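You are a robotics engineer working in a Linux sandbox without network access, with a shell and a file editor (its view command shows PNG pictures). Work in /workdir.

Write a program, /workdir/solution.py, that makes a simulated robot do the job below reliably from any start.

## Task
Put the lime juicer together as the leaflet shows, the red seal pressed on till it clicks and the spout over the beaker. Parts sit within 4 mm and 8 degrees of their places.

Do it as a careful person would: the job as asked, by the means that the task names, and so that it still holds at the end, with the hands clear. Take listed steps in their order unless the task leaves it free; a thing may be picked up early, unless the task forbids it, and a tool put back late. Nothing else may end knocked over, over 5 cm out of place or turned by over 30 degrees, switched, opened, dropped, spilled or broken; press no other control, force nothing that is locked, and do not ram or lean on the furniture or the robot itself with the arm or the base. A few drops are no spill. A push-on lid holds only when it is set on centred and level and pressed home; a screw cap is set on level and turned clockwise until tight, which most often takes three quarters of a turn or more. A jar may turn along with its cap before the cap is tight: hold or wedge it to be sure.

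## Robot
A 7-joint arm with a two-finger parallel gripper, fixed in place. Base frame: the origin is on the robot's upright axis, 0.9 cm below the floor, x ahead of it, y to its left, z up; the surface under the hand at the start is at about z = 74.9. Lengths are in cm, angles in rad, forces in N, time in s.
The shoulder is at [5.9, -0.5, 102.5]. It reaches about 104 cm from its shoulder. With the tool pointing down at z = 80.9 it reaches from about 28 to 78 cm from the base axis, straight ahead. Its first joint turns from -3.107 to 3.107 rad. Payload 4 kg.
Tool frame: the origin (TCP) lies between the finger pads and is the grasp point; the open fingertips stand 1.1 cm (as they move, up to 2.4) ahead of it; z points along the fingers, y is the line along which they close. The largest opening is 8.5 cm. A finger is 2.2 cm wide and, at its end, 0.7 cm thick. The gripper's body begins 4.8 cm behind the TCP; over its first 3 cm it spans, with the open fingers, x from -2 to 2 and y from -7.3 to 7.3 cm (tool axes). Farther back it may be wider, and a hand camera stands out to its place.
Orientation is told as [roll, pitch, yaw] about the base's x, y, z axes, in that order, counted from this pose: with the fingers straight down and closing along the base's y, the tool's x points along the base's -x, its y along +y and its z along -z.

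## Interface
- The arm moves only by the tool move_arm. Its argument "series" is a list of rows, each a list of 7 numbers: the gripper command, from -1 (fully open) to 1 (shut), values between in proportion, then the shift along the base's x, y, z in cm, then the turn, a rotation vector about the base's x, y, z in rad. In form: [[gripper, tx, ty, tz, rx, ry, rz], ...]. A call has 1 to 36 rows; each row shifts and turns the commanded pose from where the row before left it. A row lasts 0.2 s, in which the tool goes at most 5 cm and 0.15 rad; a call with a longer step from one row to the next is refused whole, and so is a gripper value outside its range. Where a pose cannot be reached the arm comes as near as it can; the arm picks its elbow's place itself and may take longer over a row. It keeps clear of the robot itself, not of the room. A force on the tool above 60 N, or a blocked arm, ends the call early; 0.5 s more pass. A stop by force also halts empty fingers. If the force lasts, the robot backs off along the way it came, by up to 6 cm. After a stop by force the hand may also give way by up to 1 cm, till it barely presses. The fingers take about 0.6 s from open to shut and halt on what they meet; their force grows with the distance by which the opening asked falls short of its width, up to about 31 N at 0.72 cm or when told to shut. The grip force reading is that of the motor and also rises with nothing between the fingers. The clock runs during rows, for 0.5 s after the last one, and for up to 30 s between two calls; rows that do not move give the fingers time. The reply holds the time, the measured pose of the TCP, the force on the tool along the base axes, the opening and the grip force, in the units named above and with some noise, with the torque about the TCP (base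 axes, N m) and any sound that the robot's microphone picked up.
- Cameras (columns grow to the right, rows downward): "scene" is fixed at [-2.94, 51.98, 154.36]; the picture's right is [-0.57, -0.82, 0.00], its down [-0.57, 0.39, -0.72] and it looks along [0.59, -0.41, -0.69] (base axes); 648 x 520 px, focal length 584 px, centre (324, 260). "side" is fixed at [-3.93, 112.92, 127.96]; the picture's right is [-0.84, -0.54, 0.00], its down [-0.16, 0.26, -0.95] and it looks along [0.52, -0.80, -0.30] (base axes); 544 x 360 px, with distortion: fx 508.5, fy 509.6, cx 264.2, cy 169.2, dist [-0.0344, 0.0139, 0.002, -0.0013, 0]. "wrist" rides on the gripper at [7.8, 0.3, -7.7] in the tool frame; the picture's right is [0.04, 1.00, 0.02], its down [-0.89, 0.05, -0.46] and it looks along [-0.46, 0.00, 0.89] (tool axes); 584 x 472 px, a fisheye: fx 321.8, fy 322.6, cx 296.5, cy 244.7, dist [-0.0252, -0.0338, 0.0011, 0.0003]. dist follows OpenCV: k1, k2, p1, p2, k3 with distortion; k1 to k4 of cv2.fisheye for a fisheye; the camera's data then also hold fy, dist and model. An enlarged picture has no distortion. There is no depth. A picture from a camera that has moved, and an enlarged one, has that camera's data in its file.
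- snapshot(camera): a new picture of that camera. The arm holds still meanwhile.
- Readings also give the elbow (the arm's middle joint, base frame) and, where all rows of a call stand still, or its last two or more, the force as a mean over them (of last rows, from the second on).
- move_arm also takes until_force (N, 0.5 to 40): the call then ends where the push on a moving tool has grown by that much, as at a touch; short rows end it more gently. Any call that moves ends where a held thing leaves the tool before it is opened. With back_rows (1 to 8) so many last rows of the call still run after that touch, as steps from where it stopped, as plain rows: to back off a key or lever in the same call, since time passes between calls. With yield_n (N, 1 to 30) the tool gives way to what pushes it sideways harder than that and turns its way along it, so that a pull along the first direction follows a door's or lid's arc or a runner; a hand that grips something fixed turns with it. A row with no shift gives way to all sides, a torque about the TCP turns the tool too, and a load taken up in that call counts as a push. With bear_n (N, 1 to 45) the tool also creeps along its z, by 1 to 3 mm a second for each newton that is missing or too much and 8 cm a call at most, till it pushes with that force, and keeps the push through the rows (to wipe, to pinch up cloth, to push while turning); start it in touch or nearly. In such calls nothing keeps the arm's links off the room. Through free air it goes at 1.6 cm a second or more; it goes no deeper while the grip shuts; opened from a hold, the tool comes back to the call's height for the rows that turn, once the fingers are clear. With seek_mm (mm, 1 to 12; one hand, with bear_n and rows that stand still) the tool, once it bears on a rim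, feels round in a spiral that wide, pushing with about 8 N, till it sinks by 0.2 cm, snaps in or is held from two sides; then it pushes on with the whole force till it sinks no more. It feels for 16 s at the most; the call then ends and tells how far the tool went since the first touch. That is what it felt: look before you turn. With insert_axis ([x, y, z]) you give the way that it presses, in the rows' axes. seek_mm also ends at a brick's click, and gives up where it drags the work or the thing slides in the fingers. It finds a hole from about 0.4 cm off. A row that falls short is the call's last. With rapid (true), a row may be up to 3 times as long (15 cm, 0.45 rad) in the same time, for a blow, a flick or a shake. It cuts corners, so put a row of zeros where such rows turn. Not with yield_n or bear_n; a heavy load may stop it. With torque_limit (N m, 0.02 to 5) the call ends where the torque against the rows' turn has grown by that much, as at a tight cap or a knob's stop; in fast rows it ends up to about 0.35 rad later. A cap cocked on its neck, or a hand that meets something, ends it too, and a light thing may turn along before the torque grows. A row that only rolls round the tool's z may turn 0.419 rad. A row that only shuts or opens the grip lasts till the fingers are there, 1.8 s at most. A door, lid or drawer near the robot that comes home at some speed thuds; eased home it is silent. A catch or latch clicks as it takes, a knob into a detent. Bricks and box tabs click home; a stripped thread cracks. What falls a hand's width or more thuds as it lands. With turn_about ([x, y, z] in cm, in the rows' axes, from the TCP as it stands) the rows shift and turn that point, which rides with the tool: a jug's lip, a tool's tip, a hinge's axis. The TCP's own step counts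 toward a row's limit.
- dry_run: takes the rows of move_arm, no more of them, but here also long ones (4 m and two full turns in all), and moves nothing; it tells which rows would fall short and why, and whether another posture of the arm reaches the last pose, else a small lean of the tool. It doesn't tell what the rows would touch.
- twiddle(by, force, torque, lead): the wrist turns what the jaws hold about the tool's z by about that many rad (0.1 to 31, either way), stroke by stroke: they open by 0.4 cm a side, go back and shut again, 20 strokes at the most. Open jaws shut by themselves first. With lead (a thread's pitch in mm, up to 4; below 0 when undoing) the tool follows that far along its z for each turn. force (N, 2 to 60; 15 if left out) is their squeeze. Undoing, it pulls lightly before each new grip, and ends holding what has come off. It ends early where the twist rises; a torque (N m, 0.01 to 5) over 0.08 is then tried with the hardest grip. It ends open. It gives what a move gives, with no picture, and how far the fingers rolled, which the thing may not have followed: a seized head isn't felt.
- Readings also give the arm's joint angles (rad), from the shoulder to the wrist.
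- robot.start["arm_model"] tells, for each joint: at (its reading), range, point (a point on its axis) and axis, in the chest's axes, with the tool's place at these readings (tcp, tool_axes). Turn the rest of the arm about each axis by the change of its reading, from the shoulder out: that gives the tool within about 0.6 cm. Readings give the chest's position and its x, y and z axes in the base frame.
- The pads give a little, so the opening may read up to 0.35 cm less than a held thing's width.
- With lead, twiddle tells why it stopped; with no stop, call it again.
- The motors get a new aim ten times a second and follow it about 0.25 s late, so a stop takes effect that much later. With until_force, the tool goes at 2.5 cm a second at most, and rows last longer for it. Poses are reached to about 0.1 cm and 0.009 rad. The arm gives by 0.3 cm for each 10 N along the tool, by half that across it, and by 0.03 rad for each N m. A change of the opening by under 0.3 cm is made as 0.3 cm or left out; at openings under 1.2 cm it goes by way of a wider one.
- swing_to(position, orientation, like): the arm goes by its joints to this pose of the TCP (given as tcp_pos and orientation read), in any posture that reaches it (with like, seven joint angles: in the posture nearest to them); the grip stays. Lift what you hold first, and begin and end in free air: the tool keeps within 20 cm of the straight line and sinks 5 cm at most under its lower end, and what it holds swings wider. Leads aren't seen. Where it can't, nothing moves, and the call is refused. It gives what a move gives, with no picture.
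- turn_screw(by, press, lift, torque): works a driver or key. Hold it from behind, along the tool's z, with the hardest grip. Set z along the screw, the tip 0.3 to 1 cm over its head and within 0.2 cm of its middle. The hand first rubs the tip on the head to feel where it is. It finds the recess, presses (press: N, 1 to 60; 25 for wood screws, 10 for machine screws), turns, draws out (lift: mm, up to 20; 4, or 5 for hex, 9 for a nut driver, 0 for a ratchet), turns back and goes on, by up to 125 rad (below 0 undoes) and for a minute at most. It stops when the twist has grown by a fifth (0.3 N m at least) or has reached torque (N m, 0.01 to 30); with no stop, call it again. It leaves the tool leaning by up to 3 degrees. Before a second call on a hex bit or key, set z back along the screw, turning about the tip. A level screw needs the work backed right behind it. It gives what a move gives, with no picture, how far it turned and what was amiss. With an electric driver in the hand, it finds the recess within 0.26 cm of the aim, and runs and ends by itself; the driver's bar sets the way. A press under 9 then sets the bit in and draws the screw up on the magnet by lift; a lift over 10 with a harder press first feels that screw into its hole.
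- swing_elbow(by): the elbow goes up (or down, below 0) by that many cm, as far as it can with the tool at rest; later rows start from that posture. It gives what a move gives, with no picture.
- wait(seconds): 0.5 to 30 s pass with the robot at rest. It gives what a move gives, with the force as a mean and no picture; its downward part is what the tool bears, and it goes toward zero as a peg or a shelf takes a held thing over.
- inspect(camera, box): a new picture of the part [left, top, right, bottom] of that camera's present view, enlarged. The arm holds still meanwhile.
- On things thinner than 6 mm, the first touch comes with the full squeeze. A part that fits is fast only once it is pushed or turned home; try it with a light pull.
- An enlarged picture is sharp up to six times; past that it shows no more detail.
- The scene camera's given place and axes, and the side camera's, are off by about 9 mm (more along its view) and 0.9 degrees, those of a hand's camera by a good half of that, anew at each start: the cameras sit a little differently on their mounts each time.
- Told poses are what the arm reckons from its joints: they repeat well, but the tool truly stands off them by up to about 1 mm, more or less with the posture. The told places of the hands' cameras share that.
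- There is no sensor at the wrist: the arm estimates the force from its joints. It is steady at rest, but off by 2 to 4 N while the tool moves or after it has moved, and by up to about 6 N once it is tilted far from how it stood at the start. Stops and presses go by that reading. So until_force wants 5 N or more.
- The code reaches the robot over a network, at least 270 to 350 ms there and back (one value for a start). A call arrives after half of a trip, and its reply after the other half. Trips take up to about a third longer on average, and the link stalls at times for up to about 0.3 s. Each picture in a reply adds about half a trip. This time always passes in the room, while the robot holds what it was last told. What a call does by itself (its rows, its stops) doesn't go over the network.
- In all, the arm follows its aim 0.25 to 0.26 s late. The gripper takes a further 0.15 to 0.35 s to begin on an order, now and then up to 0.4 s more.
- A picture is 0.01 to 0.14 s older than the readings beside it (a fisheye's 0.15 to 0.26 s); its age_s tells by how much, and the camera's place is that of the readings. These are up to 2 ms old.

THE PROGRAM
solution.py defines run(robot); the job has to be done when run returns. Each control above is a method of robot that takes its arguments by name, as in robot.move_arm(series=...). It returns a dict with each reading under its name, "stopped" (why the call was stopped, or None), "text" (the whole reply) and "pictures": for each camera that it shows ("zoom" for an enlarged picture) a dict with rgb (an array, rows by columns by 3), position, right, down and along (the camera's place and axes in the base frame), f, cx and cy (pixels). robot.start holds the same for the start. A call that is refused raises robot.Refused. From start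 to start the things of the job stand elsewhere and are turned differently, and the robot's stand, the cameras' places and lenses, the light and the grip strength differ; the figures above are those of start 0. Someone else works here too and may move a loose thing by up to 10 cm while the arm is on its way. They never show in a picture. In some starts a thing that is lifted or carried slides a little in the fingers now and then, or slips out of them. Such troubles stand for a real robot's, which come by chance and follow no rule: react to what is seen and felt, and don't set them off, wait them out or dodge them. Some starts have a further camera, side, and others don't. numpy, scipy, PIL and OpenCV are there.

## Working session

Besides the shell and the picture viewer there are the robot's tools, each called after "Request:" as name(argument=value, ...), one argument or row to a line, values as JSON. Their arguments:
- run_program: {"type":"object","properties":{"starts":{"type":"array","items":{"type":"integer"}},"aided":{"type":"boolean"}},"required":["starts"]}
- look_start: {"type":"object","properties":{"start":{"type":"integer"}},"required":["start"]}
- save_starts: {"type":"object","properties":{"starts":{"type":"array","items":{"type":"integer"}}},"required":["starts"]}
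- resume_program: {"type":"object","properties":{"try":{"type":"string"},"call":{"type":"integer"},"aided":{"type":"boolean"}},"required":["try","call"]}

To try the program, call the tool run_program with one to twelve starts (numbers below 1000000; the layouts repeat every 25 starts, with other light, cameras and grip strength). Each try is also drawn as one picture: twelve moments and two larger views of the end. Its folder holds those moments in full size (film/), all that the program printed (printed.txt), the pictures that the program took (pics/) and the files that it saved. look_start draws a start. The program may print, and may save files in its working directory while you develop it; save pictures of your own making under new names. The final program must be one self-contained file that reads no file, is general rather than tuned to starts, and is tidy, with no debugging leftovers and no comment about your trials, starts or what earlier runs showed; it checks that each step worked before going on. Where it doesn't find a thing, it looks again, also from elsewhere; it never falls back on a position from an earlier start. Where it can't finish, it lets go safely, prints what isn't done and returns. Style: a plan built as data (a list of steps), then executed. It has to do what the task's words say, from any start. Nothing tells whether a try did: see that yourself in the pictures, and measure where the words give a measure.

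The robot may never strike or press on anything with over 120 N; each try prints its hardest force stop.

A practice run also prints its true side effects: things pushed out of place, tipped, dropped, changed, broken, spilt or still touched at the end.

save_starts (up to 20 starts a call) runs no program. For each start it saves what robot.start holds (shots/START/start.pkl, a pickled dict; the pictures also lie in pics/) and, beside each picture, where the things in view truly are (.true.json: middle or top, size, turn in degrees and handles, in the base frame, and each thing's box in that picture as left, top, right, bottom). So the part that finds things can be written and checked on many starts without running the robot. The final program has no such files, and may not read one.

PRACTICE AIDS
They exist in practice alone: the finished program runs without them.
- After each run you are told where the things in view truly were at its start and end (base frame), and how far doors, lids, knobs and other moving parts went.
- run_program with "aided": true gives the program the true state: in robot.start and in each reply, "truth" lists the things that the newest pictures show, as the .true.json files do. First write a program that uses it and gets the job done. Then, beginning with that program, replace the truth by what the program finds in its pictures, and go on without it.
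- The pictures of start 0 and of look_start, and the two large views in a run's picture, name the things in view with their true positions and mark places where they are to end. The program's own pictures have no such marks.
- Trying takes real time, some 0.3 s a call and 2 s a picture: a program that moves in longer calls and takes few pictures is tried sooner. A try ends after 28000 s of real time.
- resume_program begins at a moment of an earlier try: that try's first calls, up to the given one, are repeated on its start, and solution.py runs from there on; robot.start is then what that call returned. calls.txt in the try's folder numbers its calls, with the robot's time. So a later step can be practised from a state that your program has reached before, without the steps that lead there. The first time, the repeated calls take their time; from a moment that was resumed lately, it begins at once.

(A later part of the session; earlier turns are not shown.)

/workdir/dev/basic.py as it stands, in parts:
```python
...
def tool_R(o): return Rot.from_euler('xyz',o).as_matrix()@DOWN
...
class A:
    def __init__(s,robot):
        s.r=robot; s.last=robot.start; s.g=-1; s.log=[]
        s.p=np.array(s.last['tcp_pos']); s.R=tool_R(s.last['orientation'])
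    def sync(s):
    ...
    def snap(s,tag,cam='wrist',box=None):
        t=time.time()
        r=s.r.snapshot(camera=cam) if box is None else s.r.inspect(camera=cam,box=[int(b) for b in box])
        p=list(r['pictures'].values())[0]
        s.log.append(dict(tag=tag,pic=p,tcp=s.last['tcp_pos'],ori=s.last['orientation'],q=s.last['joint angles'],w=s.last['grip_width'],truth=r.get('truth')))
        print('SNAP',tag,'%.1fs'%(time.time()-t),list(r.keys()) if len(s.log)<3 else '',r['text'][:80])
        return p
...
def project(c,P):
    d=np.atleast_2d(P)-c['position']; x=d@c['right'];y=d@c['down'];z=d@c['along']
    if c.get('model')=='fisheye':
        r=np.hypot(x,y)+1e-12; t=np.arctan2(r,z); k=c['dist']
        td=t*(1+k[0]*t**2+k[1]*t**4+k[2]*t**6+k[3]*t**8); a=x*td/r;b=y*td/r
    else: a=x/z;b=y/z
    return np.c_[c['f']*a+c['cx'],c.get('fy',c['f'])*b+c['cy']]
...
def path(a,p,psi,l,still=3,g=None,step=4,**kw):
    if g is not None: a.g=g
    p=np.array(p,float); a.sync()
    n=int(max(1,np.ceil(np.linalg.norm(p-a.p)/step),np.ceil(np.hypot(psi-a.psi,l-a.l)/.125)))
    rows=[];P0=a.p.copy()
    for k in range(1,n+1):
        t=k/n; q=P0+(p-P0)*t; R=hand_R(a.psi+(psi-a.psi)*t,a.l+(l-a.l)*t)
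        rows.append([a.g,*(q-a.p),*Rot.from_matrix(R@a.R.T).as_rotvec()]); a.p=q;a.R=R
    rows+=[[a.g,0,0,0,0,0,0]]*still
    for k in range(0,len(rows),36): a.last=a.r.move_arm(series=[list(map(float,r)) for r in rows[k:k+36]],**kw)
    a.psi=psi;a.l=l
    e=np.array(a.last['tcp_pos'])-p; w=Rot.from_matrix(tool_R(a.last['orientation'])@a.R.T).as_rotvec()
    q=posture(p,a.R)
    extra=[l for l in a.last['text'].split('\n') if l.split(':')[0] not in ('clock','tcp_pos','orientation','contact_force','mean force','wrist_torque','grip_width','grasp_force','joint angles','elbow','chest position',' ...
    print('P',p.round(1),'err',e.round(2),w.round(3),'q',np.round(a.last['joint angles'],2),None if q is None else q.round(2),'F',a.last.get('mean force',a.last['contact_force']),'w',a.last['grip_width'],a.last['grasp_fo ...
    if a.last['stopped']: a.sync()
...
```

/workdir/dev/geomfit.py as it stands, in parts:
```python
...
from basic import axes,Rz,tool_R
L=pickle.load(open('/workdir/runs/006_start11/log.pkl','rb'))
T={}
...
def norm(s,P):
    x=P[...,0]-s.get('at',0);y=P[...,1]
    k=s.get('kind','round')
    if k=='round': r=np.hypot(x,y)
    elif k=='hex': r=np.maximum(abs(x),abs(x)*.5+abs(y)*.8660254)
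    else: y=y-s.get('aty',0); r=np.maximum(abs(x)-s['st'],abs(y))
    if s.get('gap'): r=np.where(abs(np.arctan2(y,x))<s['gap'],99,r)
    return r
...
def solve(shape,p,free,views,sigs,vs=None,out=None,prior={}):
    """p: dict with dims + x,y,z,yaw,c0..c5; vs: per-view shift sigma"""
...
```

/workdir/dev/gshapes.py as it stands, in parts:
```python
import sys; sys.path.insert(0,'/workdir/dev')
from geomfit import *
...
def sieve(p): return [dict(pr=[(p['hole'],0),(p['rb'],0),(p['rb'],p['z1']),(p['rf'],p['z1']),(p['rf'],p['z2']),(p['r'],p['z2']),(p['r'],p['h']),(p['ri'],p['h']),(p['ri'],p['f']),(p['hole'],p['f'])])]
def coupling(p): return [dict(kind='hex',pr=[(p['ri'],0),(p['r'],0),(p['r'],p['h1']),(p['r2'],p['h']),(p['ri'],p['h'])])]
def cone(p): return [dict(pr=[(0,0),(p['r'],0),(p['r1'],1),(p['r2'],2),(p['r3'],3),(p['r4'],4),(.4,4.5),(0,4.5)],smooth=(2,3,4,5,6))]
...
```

```bash
mkdir -p /workdir/dev/src && cd /workdir && cat > dev/src/p1_shapes.py <<'E'
"""Puts the lime juicer together as its leaflet shows.

The hand camera finds each thing by matching its edges to a model of its shape.
Each step of PLAN picks one part, measures how it sits in the fingers, sets it
on its seat and looks whether it sits there. Units: cm, rad, N.
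"""
from dataclasses import dataclass, replace

import cv2
import numpy as np
from scipy.ndimage import gaussian_filter1d
from scipy.spatial.transform import Rotation

# ---------------------------------------------------------------- poses

UP = np.array([0.0, 0.0, 1.0])
FLIP = np.diag([1.0, -1.0, -1.0])
FAR = 4.0  # clearances are counted up to this distance


def pose(position=(0, 0, 0), turn=(0, 0, 0)):
    """4 x 4 matrix from a position and a rotation vector."""
    matrix = np.eye(4)
    matrix[:3, :3] = Rotation.from_rotvec(turn).as_matrix()
    matrix[:3, 3] = position
    return matrix


def spin(angle):
    return pose(turn=UP * angle)


def raised(matrix, height):
    return pose(UP * height) @ matrix


def apply(matrix, points):
    return points @ matrix[:3, :3].T + matrix[:3, 3]


def unapply(matrix, points):
    return (points - matrix[:3, 3]) @ matrix[:3, :3]


def unit(vectors):
    return vectors / (np.linalg.norm(vectors, axis=-1, keepdims=True) + 1e-12)


def wrap(angle, period=2 * np.pi):
    return (angle + period / 2) % period - period / 2


def yaw_of(matrix):
    return np.arctan2(matrix[1, 0], matrix[0, 0])


def tilt_of(matrix):
    return np.arccos(np.clip(matrix[2, 2], -1, 1))


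def turn_between(start, end):
    return Rotation.from_matrix(end[:3, :3] @ start[:3, :3].T).as_rotvec()


def hand_pose(position, heading, lean, roll=0.0):
    """Tool pose with the camera's side toward `heading` and the fingers leaning that way."""
    matrix = pose(position)
    matrix[:3, :3] = Rotation.from_euler("ZYX", [heading, -lean, roll]).as_matrix() @ FLIP
    return matrix


def hand_angles(matrix):
    """Heading, lean and roll of a tool pose."""
    return Rotation.from_matrix(matrix[:3, :3] @ FLIP).as_euler("ZYX") * [1, -1, 1]


def circle(radius, height, angles):
    return np.c_[radius * np.cos(angles), radius * np.sin(angles), np.full(len(angles), height)]


# ---------------------------------------------------------------- shapes
# An edge sample is four vectors: its point, its tangent and the two faces that leave it.


def line_samples(start, end, face_a, face_b):
    count = int(np.clip(np.linalg.norm(end - start) / 0.22, 1, 14))
    share = (np.arange(count)[:, None] + 0.5) / count
    return np.stack(np.broadcast_arrays(start + share * (end - start), unit(end - start), face_a, face_b), 1)


class Round:
    """A closed profile of (radius, height) corners, swept round an upright axis."""

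    CELL = 0.02

    def __init__(self, profile, at=(0, 0), notch=0.0, smooth=(), opaque=True):
        self.profile = np.array(profile, float)
        self.at = np.array([*at, 0.0])
        self.notch, self.smooth, self.opaque = notch, smooth, opaque
        self.origin = np.array([-0.2, self.profile[:, 1].min() - 0.2])
        columns, rows = ((self.profile.max(0) + FAR - self.origin) / self.CELL).astype(int)
        corners = np.where((self.profile == 0) & [True, False], self.origin, self.profile)
        section = np.zeros((rows, columns), np.uint8)
        cv2.fillPoly(section, [np.round((corners - self.origin) / self.CELL).astype(np.int32)], 1)
        self.core = cv2.erode(section, np.ones((5, 5), np.uint8)) > 0
        with_underside = np.maximum.accumulate(section[::-1])[::-1]
        self.gaps = cv2.distanceTransform(1 - with_underside, cv2.DIST_L2, 5) * self.CELL

    def radius(self, x, y):
        radius = np.hypot(x, y)
        return np.where(x > radius * np.cos(self.notch), 99, radius) if self.notch else radius

    def look_up(self, table, points):
        radius = self.radius(points[..., 0] - self.at[0], points[..., 1] - self.at[1])
        column = np.clip((radius - self.origin[0]) / self.CELL + 0.5, 0, table.shape[1] - 1)
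        row = np.clip((points[..., 2] - self.origin[1]) / self.CELL + 0.5, 0, table.shape[0] - 1)
        return table[row.astype(int), column.astype(int)]

    def contains(self, points):
        return self.look_up(self.core, points)

    def gap(self, points):
        """Distance to the solid or to the space right under it."""
        return self.look_up(self.gaps, points)

    def corners(self):
        return zip(np.roll(self.profile, 1, 0), self.profile, np.roll(self.profile, -1, 0))

    def edges(self, eye):
        eye = eye - self.at
        for index, (before, here, after) in enumerate(self.corners()):
            if here[0] > 0 and index not in self.smooth:
                count = int(np.clip(here[0] * 22, 20, 72))
                angles = self.notch + (np.arange(count) + 0.5) / count * 2 * (np.pi - self.notch)
                ring = circle(*here, angles)
                yield np.stack([ring + self.at, circle(1, 0, angles + np.pi / 2),
                                circle(*before, angles) - ring, circle(*after, angles) - ring], 1)
            run, rise = after - here
            if abs(rise) < 0.25 or here[0] + after[0] == 0 or index in self.smooth:
                continue
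            grazing = (here[0] - run / rise * (here[1] - eye[2])) / (np.hypot(*eye[:2]) + 1e-9)
            sides = [self.notch, -self.notch] if self.notch else []
            if abs(grazing) < 1:
                sides += list(np.arctan2(eye[1], eye[0]) + np.arccos(grazing) * np.array([1, -1]))
            for start, end in zip(circle(*here, np.array(sides)), circle(*after, np.array(sides))):
                inward = -start * [1, 1, 0]
                yield line_samples(start + self.at, end + self.at, inward, inward)


class Hexagon(Round):
    """The profile's radius is the distance to the flats, one of which faces +x."""

    def radius(self, x, y):
        return np.maximum(abs(x), 0.5 * abs(x) + 0.866 * abs(y))

    def outline(self, radius, height):
        return circle(radius / 0.866, height, np.radians(np.arange(30, 390, 60)))

    def edges(self, eye):
        for corners in self.corners():
            if corners[1][0] == 0:
                continue
            before, here, after = (self.outline(*corner) + self.at for corner in corners)
            for k in range(-1, len(here) - 1):
                faces = [(other[k] + other[k + 1] - here[k] - here[k + 1]) / 2 for other in (before, after)]
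                yield line_samples(here[k], here[k + 1], *faces)
                if abs(after[k, 2] - here[k, 2]) > 0.25:
                    yield line_samples(here[k], after[k], here[k - 1] - here[k], here[k + 1] - here[k])


class Block(Hexagon):
    """A box that is longer along x than along y."""

    def __init__(self, x, y, z):
        half = (y[1] - y[0]) / 2
        self.stretch = (x[1] - x[0]) / 2 - half
        super().__init__([(0, z[0]), (half, z[0]), (half, z[1]), (0, z[1])], (np.mean(x), np.mean(y)))

    def radius(self, x, y):
        return np.maximum(abs(x) - self.stretch, abs(y))

    def outline(self, radius, height):
        return np.array([[1, 1, 1], [-1, 1, 1], [-1, -1, 1], [1, -1, 1]]) * [radius + self.stretch, radius, height]


class Ribs(Round):
    """Twelve ribs whose crests follow the profile, one of them toward +x."""

    def radius(self, x, y):
        return np.hypot(x, y) / (1 - 0.17 * abs(np.sin(6 * np.arctan2(y, x))))

    def edges(self, eye):
        angles = np.arange(12) * np.pi / 6
        for _, here, after in self.corners():
            if here[0] * after[0] > 0:
                crests = circle(*here, angles)
                grooves = [circle(0.85 * here[0], here[1], angles + side * np.pi / 12) - crests for side in (1, -1)]
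                for rib in zip(crests, circle(*after, angles), *grooves):
                    yield line_samples(*rib)


class Card:
    """The leaflet: a card that stands on the y axis and leans toward +x."""

    HALF, DEPTH, HEIGHT = 21.5, 18.6, 27.2
    opaque = True

    def __init__(self):
        self.slope = np.array([self.DEPTH, 0, self.HEIGHT])
        self.across = np.array([0, self.HALF, 0])
        self.normal = unit(np.array([-self.HEIGHT, 0, self.DEPTH]))

    def gap(self, points):
        return np.maximum.reduce([points @ self.normal, abs(points[..., 1]) - self.HALF,
                                  points[..., 2] - self.HEIGHT, points[..., 0] - self.DEPTH])

    def contains(self, points):
        return self.gap(points) < -0.3

    def edges(self, eye):
        corners = [self.across, -self.across, self.slope - self.across, self.slope + self.across]
        for k in range(-2, 2):
            face = corners[k + 2] - corners[k + 1]
            yield line_samples(corners[k], corners[k + 1], face, face)


class Shape:
    """A thing at its nominal size, standing on z = 0. `repeat` is the turn after which it looks the same."""

    def __init__(self, *solids, repeat=0.0):
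        self.solids, self.repeat = solids, repeat
        self.points = self.edges(np.array([0, 0, 99.0]))[:, 0]
        self.low, self.high = self.points.min(0), self.points.max(0)
        self.radius, self.height = self.high[1], self.high[2]

    def edges(self, eye):
        return np.concatenate([samples for solid in self.solids for samples in solid.edges(eye)])


SHAPES = {
    "base": Shape(
        Round([(0, 0), (6.8, 0), (6.8, 1.3), (6.57, 1.38), (6.57, 12), (1.4, 12), (1.4, 13.15), (0, 13.15)]),
        Round([(6.15, 12), (6.58, 12), (6.58, 13.4), (6.3, 13.4), (6.15, 13.2)], notch=0.188),
        Hexagon([(0, 13.15), (0.5, 13.15), (0.5, 16.3), (0.33, 16.6), (0, 16.6)]),
        Block((4, 14), (-3.8, 3.8), (0, 0.8)),
        Round([(2.95, 0.8), (3.4, 0.8), (3.4, 1.5), (3.1, 1.6), (2.95, 1.42)], at=(10.2, 0)),
        repeat=2 * np.pi),
    "beaker": Shape(Round([(0, 0.05), (2.8, 0.05), (2.8, 8.5), (2.67, 8.5), (2.67, 0.3), (0, 0.3)])),
    "seal": Shape(Round([(0.63, 0.08), (1.3, 0.08), (1.3, 0.79), (1.2, 0.9), (0.735, 0.9), (0.63, 0.79)])),
    "bowl": Shape(
        Round([(1.55, 0.12), (6, 0.12), (6, 4.17), (5.7, 4.17), (5.7, 0.4), (1.85, 0.4), (1.85, 2.58), (1.55, 2.58)]),
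        Block((5.9, 9.38), (-0.95, 0.95), (0.2, 0.45)),
        Block((5.9, 9.38), (0.73, 0.95), (0.45, 1.35)),
        Block((5.9, 9.38), (-0.95, -0.73), (0.45, 1.35)),
        repeat=2 * np.pi),
    "sieve": Shape(Round([(2.1, 0), (5.4, 0), (5.55, 0.2), (5.55, 1.7), (6, 1.7), (6, 2), (5.55, 2), (5.55, 2.95),
                          (5.45, 3.1), (5.32, 3.1), (5.32, 0.2), (2.1, 0.2)])),
    "coupling": Shape(Hexagon([(0.535, 0.05), (1, 0.05), (1, 3), (0.85, 3.2), (0.535, 3.2)]), repeat=np.pi / 3),
    "cone": Shape(
        Round([(0, 0.03), (2.8, 0.03), (2.78, 0.7), (2.25, 1.97), (1.85, 2.9), (1.2, 3.87), (0, 4.5)],
              smooth=(2, 3, 4, 5)),
        Ribs([(0, 0.95), (2.82, 0.95), (2.63, 1.97), (2.21, 2.9), (1.43, 3.87), (0.4, 4.5), (0, 4.5)]),
        repeat=np.pi / 6),
    "guard": Shape(Round([(5.7, 0.08), (6, 0.08), (6, 4.93), (5.7, 4.93)], opaque=False)),
    "lid": Shape(Round([(0, 0), (5.55, 0), (5.55, 0.65), (6.1, 0.65), (6.1, 0.96), (1.09, 1.38), (1.09, 2.6),
                        (1.29, 2.6), (1.29, 3.38), (1.15, 3.5), (0, 3.5)])),
    "leaflet": Shape(Card(), repeat=2 * np.pi),
}


@dataclass
class Body:
    """A shape at its place in the base frame."""

    name: str
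    pose: np.ndarray
    scale: float

    @property
    def shape(self):
        return SHAPES[self.name]

    @property
    def position(self):
        return self.pose[:3, 3]

    @property
    def middle(self):
        return self.to_world(UP * self.shape.height / 2)

    @property
    def points(self):
        return self.to_world(self.shape.points)

    def at(self, matrix):
        return replace(self, pose=matrix)

    def to_world(self, points):
        return apply(self.pose, points * self.scale)

    def to_local(self, points):
        return unapply(self.pose, points) / self.scale

    def gap(self, points):
        """Distance of each point from the body, FAR at the most."""
        local = self.to_local(points)
        near = ((local > self.shape.low - [FAR, FAR, 99]) & (local < self.shape.high + FAR)).all(-1)
        gaps = np.full(near.shape, FAR)
        gaps[near] = np.minimum.reduce([solid.gap(local[near]) for solid in self.shape.solids]) * self.scale
        return np.minimum(gaps, FAR)

    def hides(self, points, eye):
        """Which of the points lie behind the body, seen from the eye."""
        local = self.to_local(points)
        rays = unit(self.to_local(eye) - local)
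        enter, leave = ray_spans(local, rays, self.shape.low - 0.1, self.shape.high + 0.1)
        hidden = leave > enter
        if hidden.any():
            stride = 1.0 if self.name == "leaflet" else 0.07
            steps = enter[hidden, None] + np.arange(0.04, (leave - enter)[hidden].max() + stride, stride)
            walk = (local[hidden, None] + steps[..., None] * rays[hidden, None]).astype(np.float32)
            hidden[hidden] = sum(solid.contains(walk).any(1) for solid in self.shape.solids if solid.opaque) > 0
        return hidden


def ray_spans(starts, rays, low, high):
    """Where each ray enters and leaves a box; it misses if it leaves first."""
    rays = np.where(abs(rays) < 1e-9, 1e-9, rays)
    first, second = (low - starts) / rays, (high - starts) / rays
    return np.maximum(np.minimum(first, second).max(-1), 0), np.maximum(first, second).min(-1)


# ---------------------------------------------------------------- the hand

FULL_OPENING = 8.5
PAD_HALF_WIDTH = 1.1
LENS = np.array([8.1, 0.0, -7.7])  # about where the hand camera is, in the tool frame
HOUSING = [((-2, -4.3, -7.8), (2, 4.3, -4.8)), ((-3.9, -4.3, -14), (3.9, 4.3, -7.8)),
           ((-5.8, -2.5, -13.5), (-3.6, 2.5, -8.8)), ((4.5, -2.2, -13.2), (10.6, 2.2, -7.2)),
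           ((3.9, -4.7, -18.5), (7.5, 4.7, -13.5)), ((-4.3, -4.3, -34), (4.3, 4.3, -14))]


def fingertip(opening):
    """How far the fingertips stand ahead of the TCP; the fingers swing on links."""
    return np.sqrt(5.75 ** 2 - (opening / 2 - 0.57) ** 2) - 3.3


def finger_boxes(opening):
    """Boxes (low, high) in the tool frame that hold the pads, the fingers and their links."""
    half, tip = opening / 2, fingertip(opening)
    pieces = [(1.1, half, half + 0.72, tip - 3.75, tip),
              (1.1, half + 0.72, half + 1.35, tip - 3.75, tip - 0.6),
              (1.95, half, half + 2.2, tip - 4.5, tip - 3.75),
              (1.95, max(half - 1.2, 0), half + 3.1, tip - 5.7, tip - 4.5),
              (1.95, 0, min(half + 4.4, 7.3), tip - 7, tip - 5.7),
              (1.95, 0, 7.0, -9.5, tip - 7)]
    return [((-x, min(side * inner, side * outer), back), (x, max(side * inner, side * outer), front))
            for x, inner, outer, back, front in pieces for side in (1, -1)]


def box_points(boxes, spacing):
    """Points on the faces of the boxes."""
    clouds = []
    for low, high in boxes:
        axes = [np.linspace(a, b, int(np.ceil((b - a) / spacing)) + 1) for a, b in zip(low, high)]
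        grid = np.stack(np.meshgrid(*axes), -1).reshape(-1, 3)
        clouds.append(grid[(np.isclose(grid, low) | np.isclose(grid, high)).any(1)])
    return np.concatenate(clouds)
E
cat > dev/src/p2_vision.py <<'E'


# ---------------------------------------------------------------- pictures

DIRECTIONS = 8  # edge directions that are told apart


class View:
    """A picture of the hand camera. `mount` (shift, turn) corrects its told place and is shared by all views."""

    def __init__(self, picture, tool, opening, mount):
        self.rgb = np.asarray(picture["rgb"], np.uint8)
        self.size = np.array(self.rgb.shape[1::-1])
        self.focal = np.array([picture["f"], picture.get("fy", picture["f"])])
        self.centre = np.array([picture["cx"], picture["cy"]]) - 0.5
        self.model, self.dist = picture.get("model"), picture.get("dist")
        axes = np.c_[picture["right"], picture["down"], picture["along"]]
        self.told = pose(picture["position"], Rotation.from_matrix(axes).as_rotvec())
        self.tool, self.opening, self.mount = tool, opening, mount
        self._edge_gaps = None

    @property
    def pose(self):
        return self.told @ pose(self.mount[:3], self.mount[3:])

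    def pixels(self, local):
        """Pixels of points given in the camera's frame."""
        flat = local[..., :2] / np.maximum(local[..., 2:], 1e-3)
        if self.model == "fisheye":
            radius = np.hypot(flat[..., 0], flat[..., 1]) + 1e-9
            angle = np.arctan(radius)
            flat = flat * (angle * np.polyval([*self.dist[::-1], 1], angle ** 2) / radius)[..., None]
        elif self.model:
            flat = flat * np.polyval([*self.dist[1::-1], 1], np.minimum((flat ** 2).sum(-1), 3))[..., None]
        return flat * self.focal + self.centre

    def project(self, points):
        return self.pixels(unapply(self.pose, points))

    def frames(self, pixels):
        """Which pixels lie well inside the picture and inside a fisheye's circle."""
        inside = ((pixels > 4) & (pixels < self.size - 5)).all(-1)
        if self.model == "fisheye":
            inside &= np.linalg.norm(pixels - self.centre, axis=-1) < 0.535 * self.size[0]
        return inside

    def shows(self, points, bodies=()):
        """Which points are in the picture and hidden neither by the hand nor by the bodies."""
        eye = self.pose[:3, 3]
        seen = self.frames(self.project(points))
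        local = unapply(self.tool, points)
        rays = unapply(self.tool, eye) - local
        for low, high in finger_boxes(self.opening) + HOUSING[:2]:
            enter, leave = ray_spans(local, rays, np.subtract(low, 0.12), np.add(high, 0.12))
            seen &= leave < enter
        for body in bodies:
            seen[seen] = ~body.hides(points[seen], eye)
        return seen

    def box_round(self, points):
        """The box to enlarge so that it shows the points, or None if they are out of sight."""
        local = unapply(self.pose, points[self.frames(self.project(points))])
        if len(local) < 10:
            return None
        flat = local[:, :2] / local[:, 2:]
        margin = 0.05 + 0.04 * np.ptp(flat, axis=0).max()
        (left, top), (right, bottom) = flat.min(0) - margin, flat.max(0) + margin
        corners = self.pixels(np.array([[[left, top, 1], [left, bottom, 1]], [[right, top, 1], [right, bottom, 1]]]))
        low = np.clip([corners[0, :, 0].max(), corners[:, 0, 1].max()], 0, self.size - 24)
        high = np.clip([corners[1, :, 0].min(), corners[:, 1, 1].min()], low + 24, self.size)
        return [int(value) for value in (*low, *high)]

    @property
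    def edge_gaps(self):
        """For each edge direction, every pixel's distance from the nearest such edge."""
        if self._edge_gaps is None:
            soft = cv2.GaussianBlur(self.rgb.astype(np.float32), (0, 0), 0.9)
            dx, dy = cv2.Sobel(soft, -1, 1, 0), cv2.Sobel(soft, -1, 0, 1)
            channel = (dx ** 2 + dy ** 2).argmax(2)[..., None]
            dx, dy = (np.take_along_axis(slope, channel, 2)[..., 0] for slope in (dx, dy))
            edges = cv2.Canny(dx.astype(np.int16), dy.astype(np.int16), 14, 32, L2gradient=True) > 0
            direction = np.arctan2(dy, dx) / np.pi * DIRECTIONS
            self._edge_gaps = np.stack([cv2.distanceTransform(
                np.uint8(~(edges & (abs(wrap(direction - k, DIRECTIONS)) < 0.9))), cv2.DIST_L2, 3)
                for k in range(DIRECTIONS)]).astype(np.float16)
        return self._edge_gaps

    def nearest_edges(self, pixels, normals, reach):
        """Offset along its normal and strength (0 to 1) of the likeliest edge near each pixel."""
        offsets = np.arange(-np.ceil(2.5 * reach) - 3, np.ceil(2.5 * reach) + 3.1, 0.5)
        image, along = self.rgb.astype(np.float32), normals[:, ::-1] * [1, -1]
        colours = 0
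        for shift in (-2, -0.7, 0.7, 2):
            spots = (pixels + shift * along)[:, None] + offsets[:, None] * normals[:, None]
            colours = colours + cv2.remap(image, spots.astype(np.float32), None, cv2.INTER_LINEAR,
                                          borderMode=cv2.BORDER_REPLICATE) / 4
        slope = 2 * np.linalg.norm(gaussian_filter1d(colours, 1.4, axis=1, order=1), axis=2)
        left, middle, right = slope[:, :-2], slope[:, 1:-1], slope[:, 2:]
        strength = ((middle > left) & (middle >= right)) * middle ** 2 / (middle ** 2 + 7.0 ** 2)
        best = np.arange(len(pixels)), (strength * np.exp(-0.5 * (offsets[1:-1] / reach) ** 2)).argmax(1)
        between = (left[best] - right[best]) / (left[best] - 2 * middle[best] + right[best] - 1e-6)
        return offsets[1:-1][best[1]] + 0.25 * np.clip(between, -1, 1), strength[best]


# ---------------------------------------------------------------- fitting a body to pictures


def doubt(shift=0.0, rise=0.0, tilt=0.0, yaw=0.0, size=0.0, mount=0.0):
    """How far off a guess may be: the body's place, turn and size, then the camera's mount."""
    return np.array([shift, shift, rise, tilt, tilt, yaw, size, *(mount * np.repeat([0.45, 0.008], 3))])


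class Outline:
    """The edges of a body that one view shows. Those against a background count the most."""

    def __init__(self, view, body, others):
        self.view = view
        samples = body.shape.edges(body.to_local(view.pose[:3, 3]))
        samples = samples[view.shows(body.to_world(samples[:, 0]), [body, *others])]
        self.points = samples[:, 0]
        self.pixels = view.project(body.to_world(self.points))
        tangent, face_a, face_b = ((view.project(body.to_world(self.points + 0.01 * samples[:, k])) - self.pixels)
                                   / 0.01 for k in (1, 2, 3))
        self.normals = unit(tangent)[:, ::-1] * [1, -1]
        side_a, side_b = (face_a * self.normals).sum(1), (face_b * self.normals).sum(1)
        self.weights = np.where(side_a * side_b > 0, 1, np.where(np.minimum(abs(side_a), abs(side_b)) > 3, 0.5, 0.1))
        angles = np.arctan2(self.normals[:, 1], self.normals[:, 0])
        self.directions = np.round(angles / np.pi * DIRECTIONS).astype(int) % DIRECTIONS


class Fit:
    """Moves a guessed body, within its doubt, until its edges lie on those of the pictures.

    `body` is the result, `match` the share of its edges that the pictures bear out,
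    `seen` how many edge samples were in sight and `mount_change` the camera's correction.
    """

    def __init__(self, guess, views, spread, others=(), pivot=None):
        self.guess, self.views, self.others = guess, views, others
        self.pivot = guess.middle if pivot is None else pivot
        self.basis = np.diag(spread)[spread > 0]
        self.body, self.match, self.mount_change = guess, 0.0, np.zeros(6)
        state = np.zeros(len(self.basis))
        if not self._trace(state):
            return
        starts = [state, *self._search(state)]
        state = max((self._settle(start, (3, 2, 1.4, 1)) for start in starts), key=self._merit)
        if not self._trace(state):
            return
        state = self._settle(state, (1.6, 1.2, 1, 1))
        self.body, self.mount_change = self._unpack(state)
        self.match = self._match(state)

    def _unpack(self, state):
        change = state @ self.basis
        moved = pose(self.pivot + change[:3], change[3:6]) @ pose(-self.pivot) @ self.guess.pose
        return Body(self.guess.name, moved, self.guess.scale * (1 + change[6])), change[7:]

    def _trace(self, state):
        body = self._unpack(state)[0]
        outlines = [Outline(view, body, self.others) for view in self.views]
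        self.outlines = [outline for outline in outlines if len(outline.points)]
        self.seen = sum(outline.weights.sum() for outline in self.outlines)
        return self.seen >= 12

    def _pixels(self, state):
        body, change = self._unpack(state)
        mount = self.views[0].mount + change
        mount = pose(mount[:3], mount[3:])
        return [o.view.pixels(unapply(o.view.told @ mount, body.to_world(o.points))) for o in self.outlines]

    def _linearise(self, state):
        """Each outline's pixels and how they move with the state."""
        pixels = self._pixels(state)
        nudged = [self._pixels(state + 1e-3 * step) for step in np.eye(len(state))]
        return pixels, [np.stack([n[k] - own for n in nudged], -1) / 1e-3 for k, own in enumerate(pixels)]

    def _edges(self, pixels, reach):
        found = [o.view.nearest_edges(own, o.normals, reach) for o, own in zip(self.outlines, pixels)]
        offsets, strengths = np.concatenate(found, 1)
        return offsets, strengths * np.concatenate([o.weights for o in self.outlines])

    def _match(self, state):
        offsets, weights = self._edges(self._pixels(state), 1.2)
        return (weights * np.exp(-0.5 * (offsets / 1.2) ** 2)).sum() / self.seen

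    def _merit(self, state):
        return self._match(state) - 0.002 * state @ state

    def _search(self, state):
        """A few good, distinct starting states, from a swarm that closes in on the pictures' edges."""
        random = np.random.default_rng(0)
        pixels, slopes = self._linearise(state)
        motion = np.concatenate([np.einsum("nd,ndk->nk", o.normals, s) for o, s in zip(self.outlines, slopes)])
        stiffness = motion.T @ motion / len(motion)
        picks = [random.random(len(o.weights)) < o.weights * 260 / self.seen for o in self.outlines]
        swarm = random.normal(size=(2500, len(state)))
        for reach in np.geomspace(np.clip(np.sqrt(np.trace(stiffness)) / 3, 2, 10), 1.3, 7):
            score = 0
            for outline, own, slope, pick in zip(self.outlines, pixels, slopes, picks):
                spots = own[pick, :, None] + slope[pick] @ swarm.T + 0.5
                column, row = (np.clip(spots[:, k], 0, outline.view.size[k] - 1).astype(int) for k in (0, 1))
                gaps = outline.view.edge_gaps[outline.directions[pick, None], row, column].astype(np.float32)
                score = score + (1 / (1 + (gaps / reach) ** 2)).sum(0)
            score = score / max(sum(map(np.sum, picks)), 1) - 0.002 * (swarm ** 2).sum(1)
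            ranked, leaders = swarm[np.argsort(-score)[:300]], []
            while len(ranked) and len(leaders) < 20:
                leaders.append(ranked[0])
                apart = ranked - ranked[0]
                ranked = ranked[((apart @ stiffness) * apart).sum(1) > reach ** 2]
            scatter = np.linalg.inv(stiffness * len(state) / (1.5 * reach) ** 2 + 4 * np.eye(len(state)))
            parents = np.array(leaders)[(random.random(900) ** 2 * len(leaders)).astype(int)]
            swarm = np.r_[leaders, parents + random.normal(size=parents.shape) @ np.linalg.cholesky(scatter).T]
        return state + leaders[:4]

    def _settle(self, state, reaches):
        """Robust least squares on the distances to the nearest edges."""
        for reach in reaches:
            pixels, slopes = self._linearise(state)
            motion = np.concatenate([np.einsum("nd,ndk->nk", o.normals, s) for o, s in zip(self.outlines, slopes)])
            offsets, weights = self._edges(pixels, reach)
            step = np.zeros(len(state))
            for _ in range(5):
                weighted = motion.T * (weights / (1 + ((offsets - motion @ step) / reach) ** 2) ** 2)
                step = np.linalg.solve(weighted @ motion + 2 * np.eye(len(state)), weighted @ offsets - 2 * state)
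            state = state + step
        return state
E
cat > dev/tools.py <<'E'
import sys,glob,pickle,time,numpy as np,cv2
sys.path.insert(0,'/workdir/dev')
from basic import axes,tool_R
open('/tmp/sol.py','w').write(''.join(open(f).read() for f in sorted(glob.glob('/workdir/dev/src/p*.py'))))
sys.path.insert(0,'/tmp')
from sol import *
import sol
np.set_printoptions(precision=3,suppress=True,linewidth=200)
def mkview(l,mount):
    T=np.eye(4);T[:3,:3]=tool_R(l['ori']);T[:3,3]=l['tcp']; return View(l['pic'],T,l['w'],mount)
def tbody(n,t,s): return Body(n,pose([*t['c'][:2],t['z0']],UP*t['yaw']),s)
def draw(v,bodies,others=(),size=None):
    im=v.rgb.copy()
    for b in bodies:
        o=Outline(v,b,[x for x in list(bodies)+list(others) if x is not b])
        if not len(o.points): continue
        off,st=v.nearest_edges(o.pixels,o.normals,1.2)
        for u,w,d,s in zip(o.pixels,o.weights,off,st):
            if w>.2: cv2.circle(im,tuple(np.round(u*16).astype(int)),20 if w==1 else 10,(0,255,255) if abs(d)<1.2 and s>.3 else (255,0,255),-1,cv2.LINE_AA,4)
    im=np.pad(im,((0,584-im.shape[0]),(0,0),(0,0)))
    return im if size is None else cv2.resize(im,(size,size),interpolation=cv2.INTER_AREA)
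def sheet(ims,cols,out='/tmp/a.png'):
    ims=list(ims);ims+=[ims[0]*0]*(-len(ims)%cols)
    cv2.imwrite(out,np.vstack([np.hstack(ims[i:i+cols]) for i in range(0,len(ims),cols)])[...,::-1])
E
cat > /tmp/t1.py <<'E'
import sys; sys.path.insert(0,'/workdir/dev')
from tools import *
L=pickle.load(open('/workdir/runs/006_start11/log.pkl','rb'));T={}
for l in L: T.update(axes(l['truth']))
T.pop('leaflet',0)
mount=np.array([.455,-.225,-.72,.0103,-.0044,-.0098]); B={n:tbody(n,t,1.003) for n,t in T.items()}
rng=np.random.default_rng(1)
for n in B:
    b=B[n].at(raised(B[n].pose,-.04));out=[];t0=time.time()
    for l in L:
        if l['tag']==n+'z':
            g=b.at(pose([*rng.normal(0,.3,2),0])@b.pose@spin(rng.normal(0,.1)))
            f=Fit(g,[mkview(l,mount)],doubt(.4,.05,0,.15*(b.shape.repeat>0)),[o for m,o in B.items() if m!=n])
            out.append([*(f.body.position-b.position),np.degrees(wrap(yaw_of(f.body.pose)-yaw_of(b.pose),b.shape.repeat or 1e-9)),f.match,f.seen])
    print(n,'%.2fs'%((time.time()-t0)/len(out)),np.mean(out,0),np.std(out,0)[:5])
V=[l for l in L if l['tag']=='basez']
for idx in ([0,1,2,3,4,5,6,7],[0,3,6],[1,3,6],[2,4,7],[1,6]):
    m=np.zeros(6);t0=time.time();g=replace(B['base'].at(pose([.4,-.3,.5])@B['base'].pose@spin(.04)),scale=.975)
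    f=Fit(g,[mkview(V[i],m) for i in idx],doubt(.5,.6,0,.05,.03,1))
    print(idx,'%.1fs'%(time.time()-t0),f.body.position,round(f.body.scale,4),(f.mount_change-mount)*[1,1,1,100,100,100],round(f.match,2))
E
python3 /tmp/t1.py
```

```text
base 0.31s [  0.004   0.051  -0.007   0.336   0.791 479.012] [0.012 0.023 0.016 0.148 0.025]
beaker 0.13s [  0.046  -0.011   0.      0.      0.733 140.586] [0.01  0.012 0.026 0.    0.041]
bowl 0.20s [  0.058  -0.01   -0.025   0.056   0.716 337.167] [0.019 0.021 0.015 0.338 0.051]
sieve 0.18s [ -0.005   0.01   -0.028  -0.      0.694 263.98 ] [0.01  0.02  0.053 0.    0.015]
coupling 0.13s [  0.005   0.082   0.037   0.075   0.748 110.85 ] [0.02  0.022 0.01  0.095 0.04 ]
cone 0.15s [  0.035   0.08    0.002   0.097   0.513 151.014] [0.016 0.012 0.03  0.089 0.076]
guard 0.15s [  0.044   0.03   -0.017  -0.      0.684 253.886] [0.012 0.017 0.014 0.    0.028]
lid 0.12s [ -0.043   0.079  -0.029   0.      0.875 131.957] [0.023 0.017 0.017 0.    0.033]
seal 0.12s [-0.019 -0.012  0.028  0.     0.677 88.171] [0.014 0.01  0.022 0.    0.05 ]
[0, 1, 2, 3, 4, 5, 6, 7] 2.0s [56.953  5.678 73.721] 0.9904 [-0.01   0.01   0.241 -0.029 -0.014 -0.006] 0.78
[0, 3, 6] 0.8s [56.955  5.66  74.   ] 0.9678 [-0.043  0.107  0.669  0.188  0.078  0.254] 0.78
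[1, 3, 6] 0.8s [56.951  5.671 73.945] 0.966 [-0.017  0.059  0.782  0.056 -0.09  -0.013] 0.78
[2, 4, 7] 0.8s [56.954  5.683 73.721] 0.9936 [ 0.084  0.018  0.147 -0.012 -0.395  0.29 ] 0.79
[1, 6] 0.5s [56.95   5.682 74.035] 0.9668 [ 0.     0.038  0.674 -0.056 -0.066  0.816] 0.78
```

```bash
cd /workdir
cat > dev/src/p4_arm.py <<'E'


# ---------------------------------------------------------------- the arm


class Trouble(Exception):
    """Something did not go as planned; the step looks again and starts over."""


class Arm:
    """Moves the tool and takes the hand camera's pictures."""

    def __init__(self, robot):
        self.robot, self.reading = robot, robot.start
        self.command = -1.0
        self.clicks = 0
        model = robot.start["arm_model"]
        joints, chest = np.array(model["point"]), np.array(robot.start["chest position"])
        self.shoulder = chest + [*joints[0, :2], joints[1, 2]]
        self.upper, self.lower, self.hand = np.linalg.norm(
            np.diff([joints[1], joints[3], joints[5], model["tcp"]], axis=0), axis=1)
        self.shortest, self.longest = 27.0, self.upper + self.lower - 1.1
        self.mount = np.zeros(6)
        self.first_view = View(robot.start["pictures"]["wrist"], self.pose, self.opening, self.mount)
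        self.lens = np.linalg.inv(self.pose) @ self.first_view.told

    @property
    def pose(self):
        matrix = pose(self.reading["tcp_pos"])
        matrix[:3, :3] = Rotation.from_euler("xyz", self.reading["orientation"]).as_matrix() @ np.diag([-1, 1, -1])
        return matrix

    @property
    def opening(self):
        return self.reading["grip_width"]

    def wrist(self, poses):
        """The wrist's centre as seen from the shoulder."""
        return poses[..., :3, 3] - self.hand * poses[..., :3, 2] - self.shoulder

    def bearing(self, point):
        return np.arctan2(point[1] - self.shoulder[1], point[0] - self.shoulder[0])

    def posture(self, poses):
        """Joint angles that reach each pose with the elbow up."""
        poses = np.reshape(poses, (-1, 4, 4))
        wrist = self.wrist(poses)
        span = np.linalg.norm(wrist, axis=1)
        swing = np.arctan2(wrist[:, 1], wrist[:, 0])
        bend = np.arccos(np.clip((span ** 2 - self.upper ** 2 - self.lower ** 2) / (2 * self.upper * self.lower), -1, 1))
        lift = np.arccos(wrist[:, 2] / span) - np.arctan2(np.sin(bend), self.upper / self.lower + np.cos(bend))
        forearm = Rotation.from_euler("ZY", np.c_[swing, lift + bend]).as_matrix()
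        rest = forearm.transpose(0, 2, 1) @ poses[:, :3, :3]
        return np.c_[swing, lift, 0 * lift, bend, -np.arctan2(rest[:, 1, 2], rest[:, 0, 2]),
                     np.arccos(np.clip(rest[:, 2, 2], -1, 1)), np.arctan2(rest[:, 2, 1], rest[:, 2, 0])]

    def strain(self, poses):
        """0 for poses that are easy to reach, 1 for each joint at its limit, infinite beyond."""
        joints = self.posture(poses)
        span = np.linalg.norm(self.wrist(np.reshape(poses, (-1, 4, 4))), axis=1)
        ranges = [(span, self.longest - 4, self.longest), (span, self.shortest + 3, self.shortest),
                  (abs(joints[:, 4]), 1.0, 1.5), (joints[:, 5], 1.65, 1.92), (joints[:, 5], 0.45, 0.2),
                  (abs(joints[:, 6]), 1.6, 2.8)]
        shares = np.array([np.maximum((value - easy) / (limit - easy), 0) for value, easy, limit in ranges])
        return np.where(shares.max(0) > 1.02, np.inf, (shares ** 2).sum(0))

    def drawn_in(self, matrix):
        """The pose, shifted level toward or from the shoulder as far as the arm's length demands."""
        wrist = self.wrist(matrix)
        limits = np.sqrt(np.maximum(np.array([self.shortest, self.longest]) ** 2 - wrist[2] ** 2, 0))
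        distance = np.hypot(*wrist[:2])
        return pose(wrist * [1, 1, 0] * (np.clip(distance, *limits) / distance - 1)) @ matrix

    def to_polar(self, matrix):
        """Bearing, distance and height of a pose, then its heading from that bearing, its lean and its roll."""
        bearing, (heading, lean, roll) = self.bearing(matrix[:3, 3]), hand_angles(matrix)
        distance = np.hypot(*(matrix[:2, 3] - self.shoulder[:2]))
        return np.array([bearing, distance, matrix[2, 3], wrap(heading - bearing), lean, roll])

    def from_polar(self, polar):
        bearing, distance, height, heading, lean, roll = polar
        place = self.shoulder[:2] + distance * np.array([np.cos(bearing), np.sin(bearing)])
        return hand_pose([*place, height], bearing + heading, lean, roll)

    def _note(self, reading):
        self.reading = reading
        self.clicks += "click" in reading["text"].lower()

    def follow(self, poses, rest=0, **options):
        """Goes through the poses, one a row, then rests for some rows. Tells why it stopped early, if it did."""
        trail = [self.pose, *poses]
        rows = [[self.command, *(b - a)[:3, 3], *turn_between(a, b)] for a, b in zip(trail, trail[1:])]
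        rows = np.array(rows + [[self.command, 0, 0, 0, 0, 0, 0]] * rest).tolist()
        for first in range(0, len(rows), 36):
            self._note(self.robot.move_arm(series=rows[first:first + 36], **options))
            if self.reading["stopped"] or "out of reach" in self.reading["text"]:
                return self.reading["stopped"] or "out of reach"
        return None

    def line(self, goal, stride=3.0, rest=0, **options):
        start = self.pose
        shift, turn = (goal - start)[:3, 3], turn_between(start, goal)
        count = int(max(np.linalg.norm(shift) / stride, np.linalg.norm(turn) / 0.12)) + 1
        shares = np.arange(1, count + 1) / count
        return self.follow([pose(start[:3, 3] + share * shift, share * turn) @ pose(-start[:3, 3]) @ start
                            for share in shares], rest, **options)

    def error(self, goal):
        """How far the tool is from a pose; a turn counts as it would 8 cm from the TCP."""
        return np.hypot(np.linalg.norm((goal - self.pose)[:3, 3]), 8 * np.linalg.norm(turn_between(self.pose, goal)))

    def align(self, goal):
        """Goes straight to a pose nearby and corrects what is left over."""
        for _ in range(3):
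            stopped = self.line(goal, 2.0, rest=1)
            if stopped:
                raise Trouble(stopped)
            if self.error(goal) < 0.05:
                break

    def set_opening(self, opening):
        self.command = float(np.clip(1 - 2 * opening / FULL_OPENING, -1, 1))
        self.follow([], rest=6)
        for _ in range(3):
            before = self.opening
            if abs(before - opening) < 0.1:
                break
            self.follow([], rest=2)
            if abs(self.opening - before) < 0.03:
                break

    def raise_elbow(self):
        """The elbow drifts sideways over many moves; this brings it back up. It wants room round the hand."""
        try:
            self._note(self.robot.swing_to(position=self.reading["tcp_pos"], orientation=self.reading["orientation"],
                                           like=self.posture(self.pose)[0].tolist()))
        except self.robot.Refused:
            self._note(self.robot.swing_elbow(by=10))

    def swing(self, goal):
        orientation = Rotation.from_matrix(goal[:3, :3] @ np.diag([-1, 1, -1])).as_euler("xyz")
        self._note(self.robot.swing_to(position=goal[:3, 3].tolist(), orientation=orientation.tolist(),
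                                       like=self.posture(goal)[0].tolist()))

    def view_from(self, tool, opening=None):
        """The hand camera as it would stand with the tool at a pose, to plan with."""
        view = View(self.robot.start["pictures"]["wrist"], tool, opening or self.opening, self.mount)
        view.told = tool @ self.lens
        return view

    def look(self, points=None):
        """A new picture, enlarged round the points if there are any."""
        box = None if points is None else self.view_from(self.pose).box_round(points)
        if box is None:
            picture = self.robot.snapshot(camera="wrist")["pictures"]["wrist"]
        else:
            picture = self.robot.inspect(camera="wrist", box=box)["pictures"]["zoom"]
        view = View(picture, None, self.opening, self.mount)
        view.tool = view.told @ np.linalg.inv(self.lens)
        return view


# ---------------------------------------------------------------- moving among the things


def hand_points(opening):
    """Points on the hand, and how much more room each wants than a fingertip does."""
    fingers = finger_boxes(opening)
    clouds = [box_points(fingers[:4], 0.5), box_points(fingers[4:], 1.0), box_points(HOUSING, 1.5)]
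    return np.concatenate(clouds), np.repeat([0, 0.15, 0.6], [len(cloud) for cloud in clouds])


class Room:
    """What is known of the table, and ways across it that keep clear of everything."""

    def __init__(self, arm):
        self.arm = arm
        self.bodies = {}
        self.table, self.scale = 74.0, 0.97  # first guesses, until the base is measured
        self.held = None  # the body in the fingers, with its pose in the tool frame

    def others(self, *names):
        return [body for name, body in self.bodies.items() if name not in names]

    def clearance(self, points, wants=0.0, bodies=None):
        """The least distance of the points from the bodies, less what each point wants."""
        low, high = points.min(0)[:2], points.max(0)[:2]
        least = FAR
        for body in self.bodies.values() if bodies is None else bodies:
            extent = np.hypot(*body.shape.high[:2]) * body.scale + FAR
            if np.linalg.norm(np.clip(body.middle[:2], low, high) - body.middle[:2]) < extent:
                least = min(least, (body.gap(points) - wants).min())
        return least

    def _route(self, goal, height, distance):
        """The legs of a way up, across at that height and within that distance, and down."""
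        arm = self.arm
        start, end = arm.to_polar(arm.pose), arm.to_polar(goal)
        tops = [np.r_[polar[:2], max(polar[2], height), polar[3:]] for polar in (start, end)]
        inner = [np.r_[polar[0], min(polar[1], distance), polar[2:]] for polar in tops]
        stations = [start, tops[0], *inner, tops[1], end]
        stride = 3.5 if self.held else 4.5
        legs = []
        for a, b in zip(stations, stations[1:]):
            change = b - a
            length = np.linalg.norm(change[:3] * [max(a[1], b[1]), 1, 1.2])
            turn = np.hypot(change[0] + change[3], change[4]) + abs(change[5])
            count = int(np.ceil(max(length / stride, turn / 0.135) - 1e-6))
            legs.append([arm.drawn_in(arm.from_polar(a + change * (k + 1) / count)) for k in range(count)])
        return legs

    def _best_route(self, goal):
        points = box_points(finger_boxes(self.arm.opening) + HOUSING, 2.5)
        if self.held:
            points = np.r_[points, self.held.points[::3]]
        best, best_room = None, -np.inf
        lowest = min(self.arm.pose[2, 3], goal[2, 3])
        for distance in (99, 62, 50):
            for height in np.arange(lowest, max(lowest, self.table + 36) + 1, 3.0):
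                legs = self._route(goal, height, distance)
                across = legs[0][-1:] + legs[1] + legs[2] + legs[3]
                if not across:
                    return legs
                clouds = [apply(matrix, points) for matrix in across]
                room = min(min(self.clearance(cloud), cloud[:, 2].min() - self.table) for cloud in clouds)
                room = min(room, 3.0) - 0.5 * np.isinf(self.arm.strain(across)).any()
                if room >= 3.0:
                    return legs
                if room > best_room + 0.05:
                    best, best_room = legs, room
        if best_room < 0.5:
            raise Trouble("no free way for the hand")
        return best

    def travel(self, goal, rest=2):
        """Goes up, across and straight down to the goal."""
        for _ in range(3):
            legs = [leg for leg in self._best_route(goal) if leg]
            stopped = self.arm.follow([matrix for leg in legs for matrix in leg + leg[-1:]][:-1], max(rest, not legs))
            if stopped == "out of reach":
                self.arm.raise_elbow()
            elif stopped:
                raise Trouble(stopped)
            elif self.arm.error(goal) < 0.8:
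                return
        raise Trouble("the arm does not reach its goal")

    def viewpoint(self, body, target, distance, heading=None, lean=0.25, margin=3.5):
        """A free tool pose, near the one asked for, from which the camera sees the body's point `target`."""
        arm = self.arm
        heading = arm.to_polar(arm.pose)[3] * 0.6 if heading is None else heading
        options = np.stack(np.meshgrid(np.arange(-2.4, 2.5, 0.4), np.arange(-0.2, 0.9, 0.15),
                                       distance + np.array([-4, 0, 3, 6, 10, 15]), [0.1, 0.3, 0.5]), -1).reshape(-1, 4)
        poses = []
        for turn, slant, away, aside in options:
            spot = LENS + away * np.array([-np.sin(aside), 0, np.cos(aside)])
            poses.append(hand_pose(target, arm.bearing(target) + turn, slant) @ pose(-spot))
        costs = abs(options - [heading, lean, distance, 0.4]) @ [0.6, 1.5, 0.08, 1.5] + 0.5 * arm.strain(poses)
        points = box_points(finger_boxes(arm.opening) + HOUSING, 2.5)
        marks, others = body.points[::12], self.others(body.name)
        best, best_cost = None, np.inf
        for k in np.argsort(costs):
            if costs[k] >= best_cost:
                break
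            cloud = apply(poses[k], points)
            if cloud[:, 2].min() > self.table + 10 and self.clearance(cloud) >= margin:
                cost = costs[k] + 2.5 * (1 - arm.view_from(poses[k]).shows(marks, others).mean())
                if cost < best_cost:
                    best, best_cost = poses[k], cost
        if best is None:
            raise Trouble(f"no place from which to see the {body.name}")
        return best
E
cat > dev/harness.py <<'E'


# ---- dev harness
import sys, pickle, time, os
sys.path.insert(0, '/workdir/dev')
from basic import axes
np.set_printoptions(precision=2, suppress=True, linewidth=220)
LOG = []; TRUTH = {}
_dbg = open('debug.txt', 'w')
def dbg(*a): print(*a, file=_dbg, flush=True)
class Spy:
    def __init__(s, r):
        s.r = r; s.start = r.start; s.Refused = r.Refused; s.last = r.start; s.n = 0
        for t in r.start.get('truth') or []: TRUTH[t['name'].split()[-1]] = t
    def __getattr__(s, name):
        def call(**k):
            s.n += 1
            try: r = getattr(s.r, name)(**k)
            except s.Refused as e: dbg('   REFUSED', name, e); raise
            for t in r.get('truth') or []: TRUTH[t['name'].split()[-1]] = t
            if 'tcp_pos' in r:
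                s.last = r
                extra = [l for l in r['text'].split('\n') if l.split(':')[0] not in ('clock', 'tcp_pos', 'orientation', 'contact_force', 'mean force', 'wrist_torque', 'grip_width', 'grasp_force', 'joint angles', 'elbow', 'chest position', 'chest axes', "joints allow a turn about the tool's z of")]
                dbg('   #%d' % s.n, name[:5], len(k.get('series', [])), {a: b for a, b in k.items() if a not in ('series', 'position', 'orientation', 'like')} or '', 't', r['clock'], np.array(r['tcp_pos']), 'F', np.round(r.get('mean force', r['contact_force']), 1), 'w', r['grip_width'], 'q3', r['joint angles'][2], *extra)
            return r
        return call
_look = Arm.look
def look(self, points=None):
    v = _look(self, points)
    f = sys._getframe(1)
    v.index = len(LOG)
    LOG.append(dict(tag=f.f_code.co_name, jpg=cv2.imencode('.png', v.rgb)[1], state={k: x for k, x in v.__dict__.items() if k not in ('rgb', 'mount')}, mount=self.mount.copy(), truth=dict(TRUTH)))
    return v
Arm.look = look
def save(**extra): pickle.dump(dict(views=LOG, **extra), open('log.pkl', 'wb'))
def tbody(n, s=None):
    t = axes([TRUTH[n]])[n]
    return Body(n, pose([*t['c'][:2], t['z0']], UP * t['yaw']), s or TRUTH['base']['size'][0] / 20.8)
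E
cat > dev/capture.py <<'E'
SURVEY=[(0.75,44,0.35),(0.35,57,0.5),(0,40,0.25),(-0.35,57,0.5),(-0.8,50,0.45)]
CAL=[(0,.3,36),(-1.0,.55,30),(-2.0,.1,17),(0,-.05,17),(1.0,.55,19),(2.0,0,30)]
def run(robot):
    robot=Spy(robot); arm=Arm(robot); room=Room(arm)
    for n in TRUTH:
        if n!='leaflet': room.bodies[n]=tbody(n)
    room.table=room.bodies['base'].position[2]
    S=SURVEY if arm.pose[1,3]>0 else SURVEY[::-1]
    P=[arm.from_polar([b,d,114,0,l,0]) for b,d,l in S]
    arm.line(raised(arm.pose,max(0,112-arm.pose[2,3])),4.5)
    arm.swing(P[0])
    for p in P: room.travel(p); arm.look()
    if 'leaflet' in TRUTH:
        t=TRUTH['leaflet'];y=np.radians(t['yaw']+90);dbg(t)
        room.bodies['leaflet']=Body('leaflet',pose([*t['centre'][:2],room.table],UP*y)@pose([-t['size'][1]/2,0,0]),t['size'][0]/43)
    b=room.bodies['base']
    for h,l,d in CAL:
        t0=time.time();p=room.viewpoint(b,b.to_world(UP*11),d,h,l);dbg('VIEW',h,l,d,arm.to_polar(p),time.time()-t0)
        room.travel(p); arm.look(b.points)
    save(truth=dict(TRUTH))
E
cat dev/src/p*.py dev/harness.py dev/capture.py > solution.py
```

```text
(no output)
```

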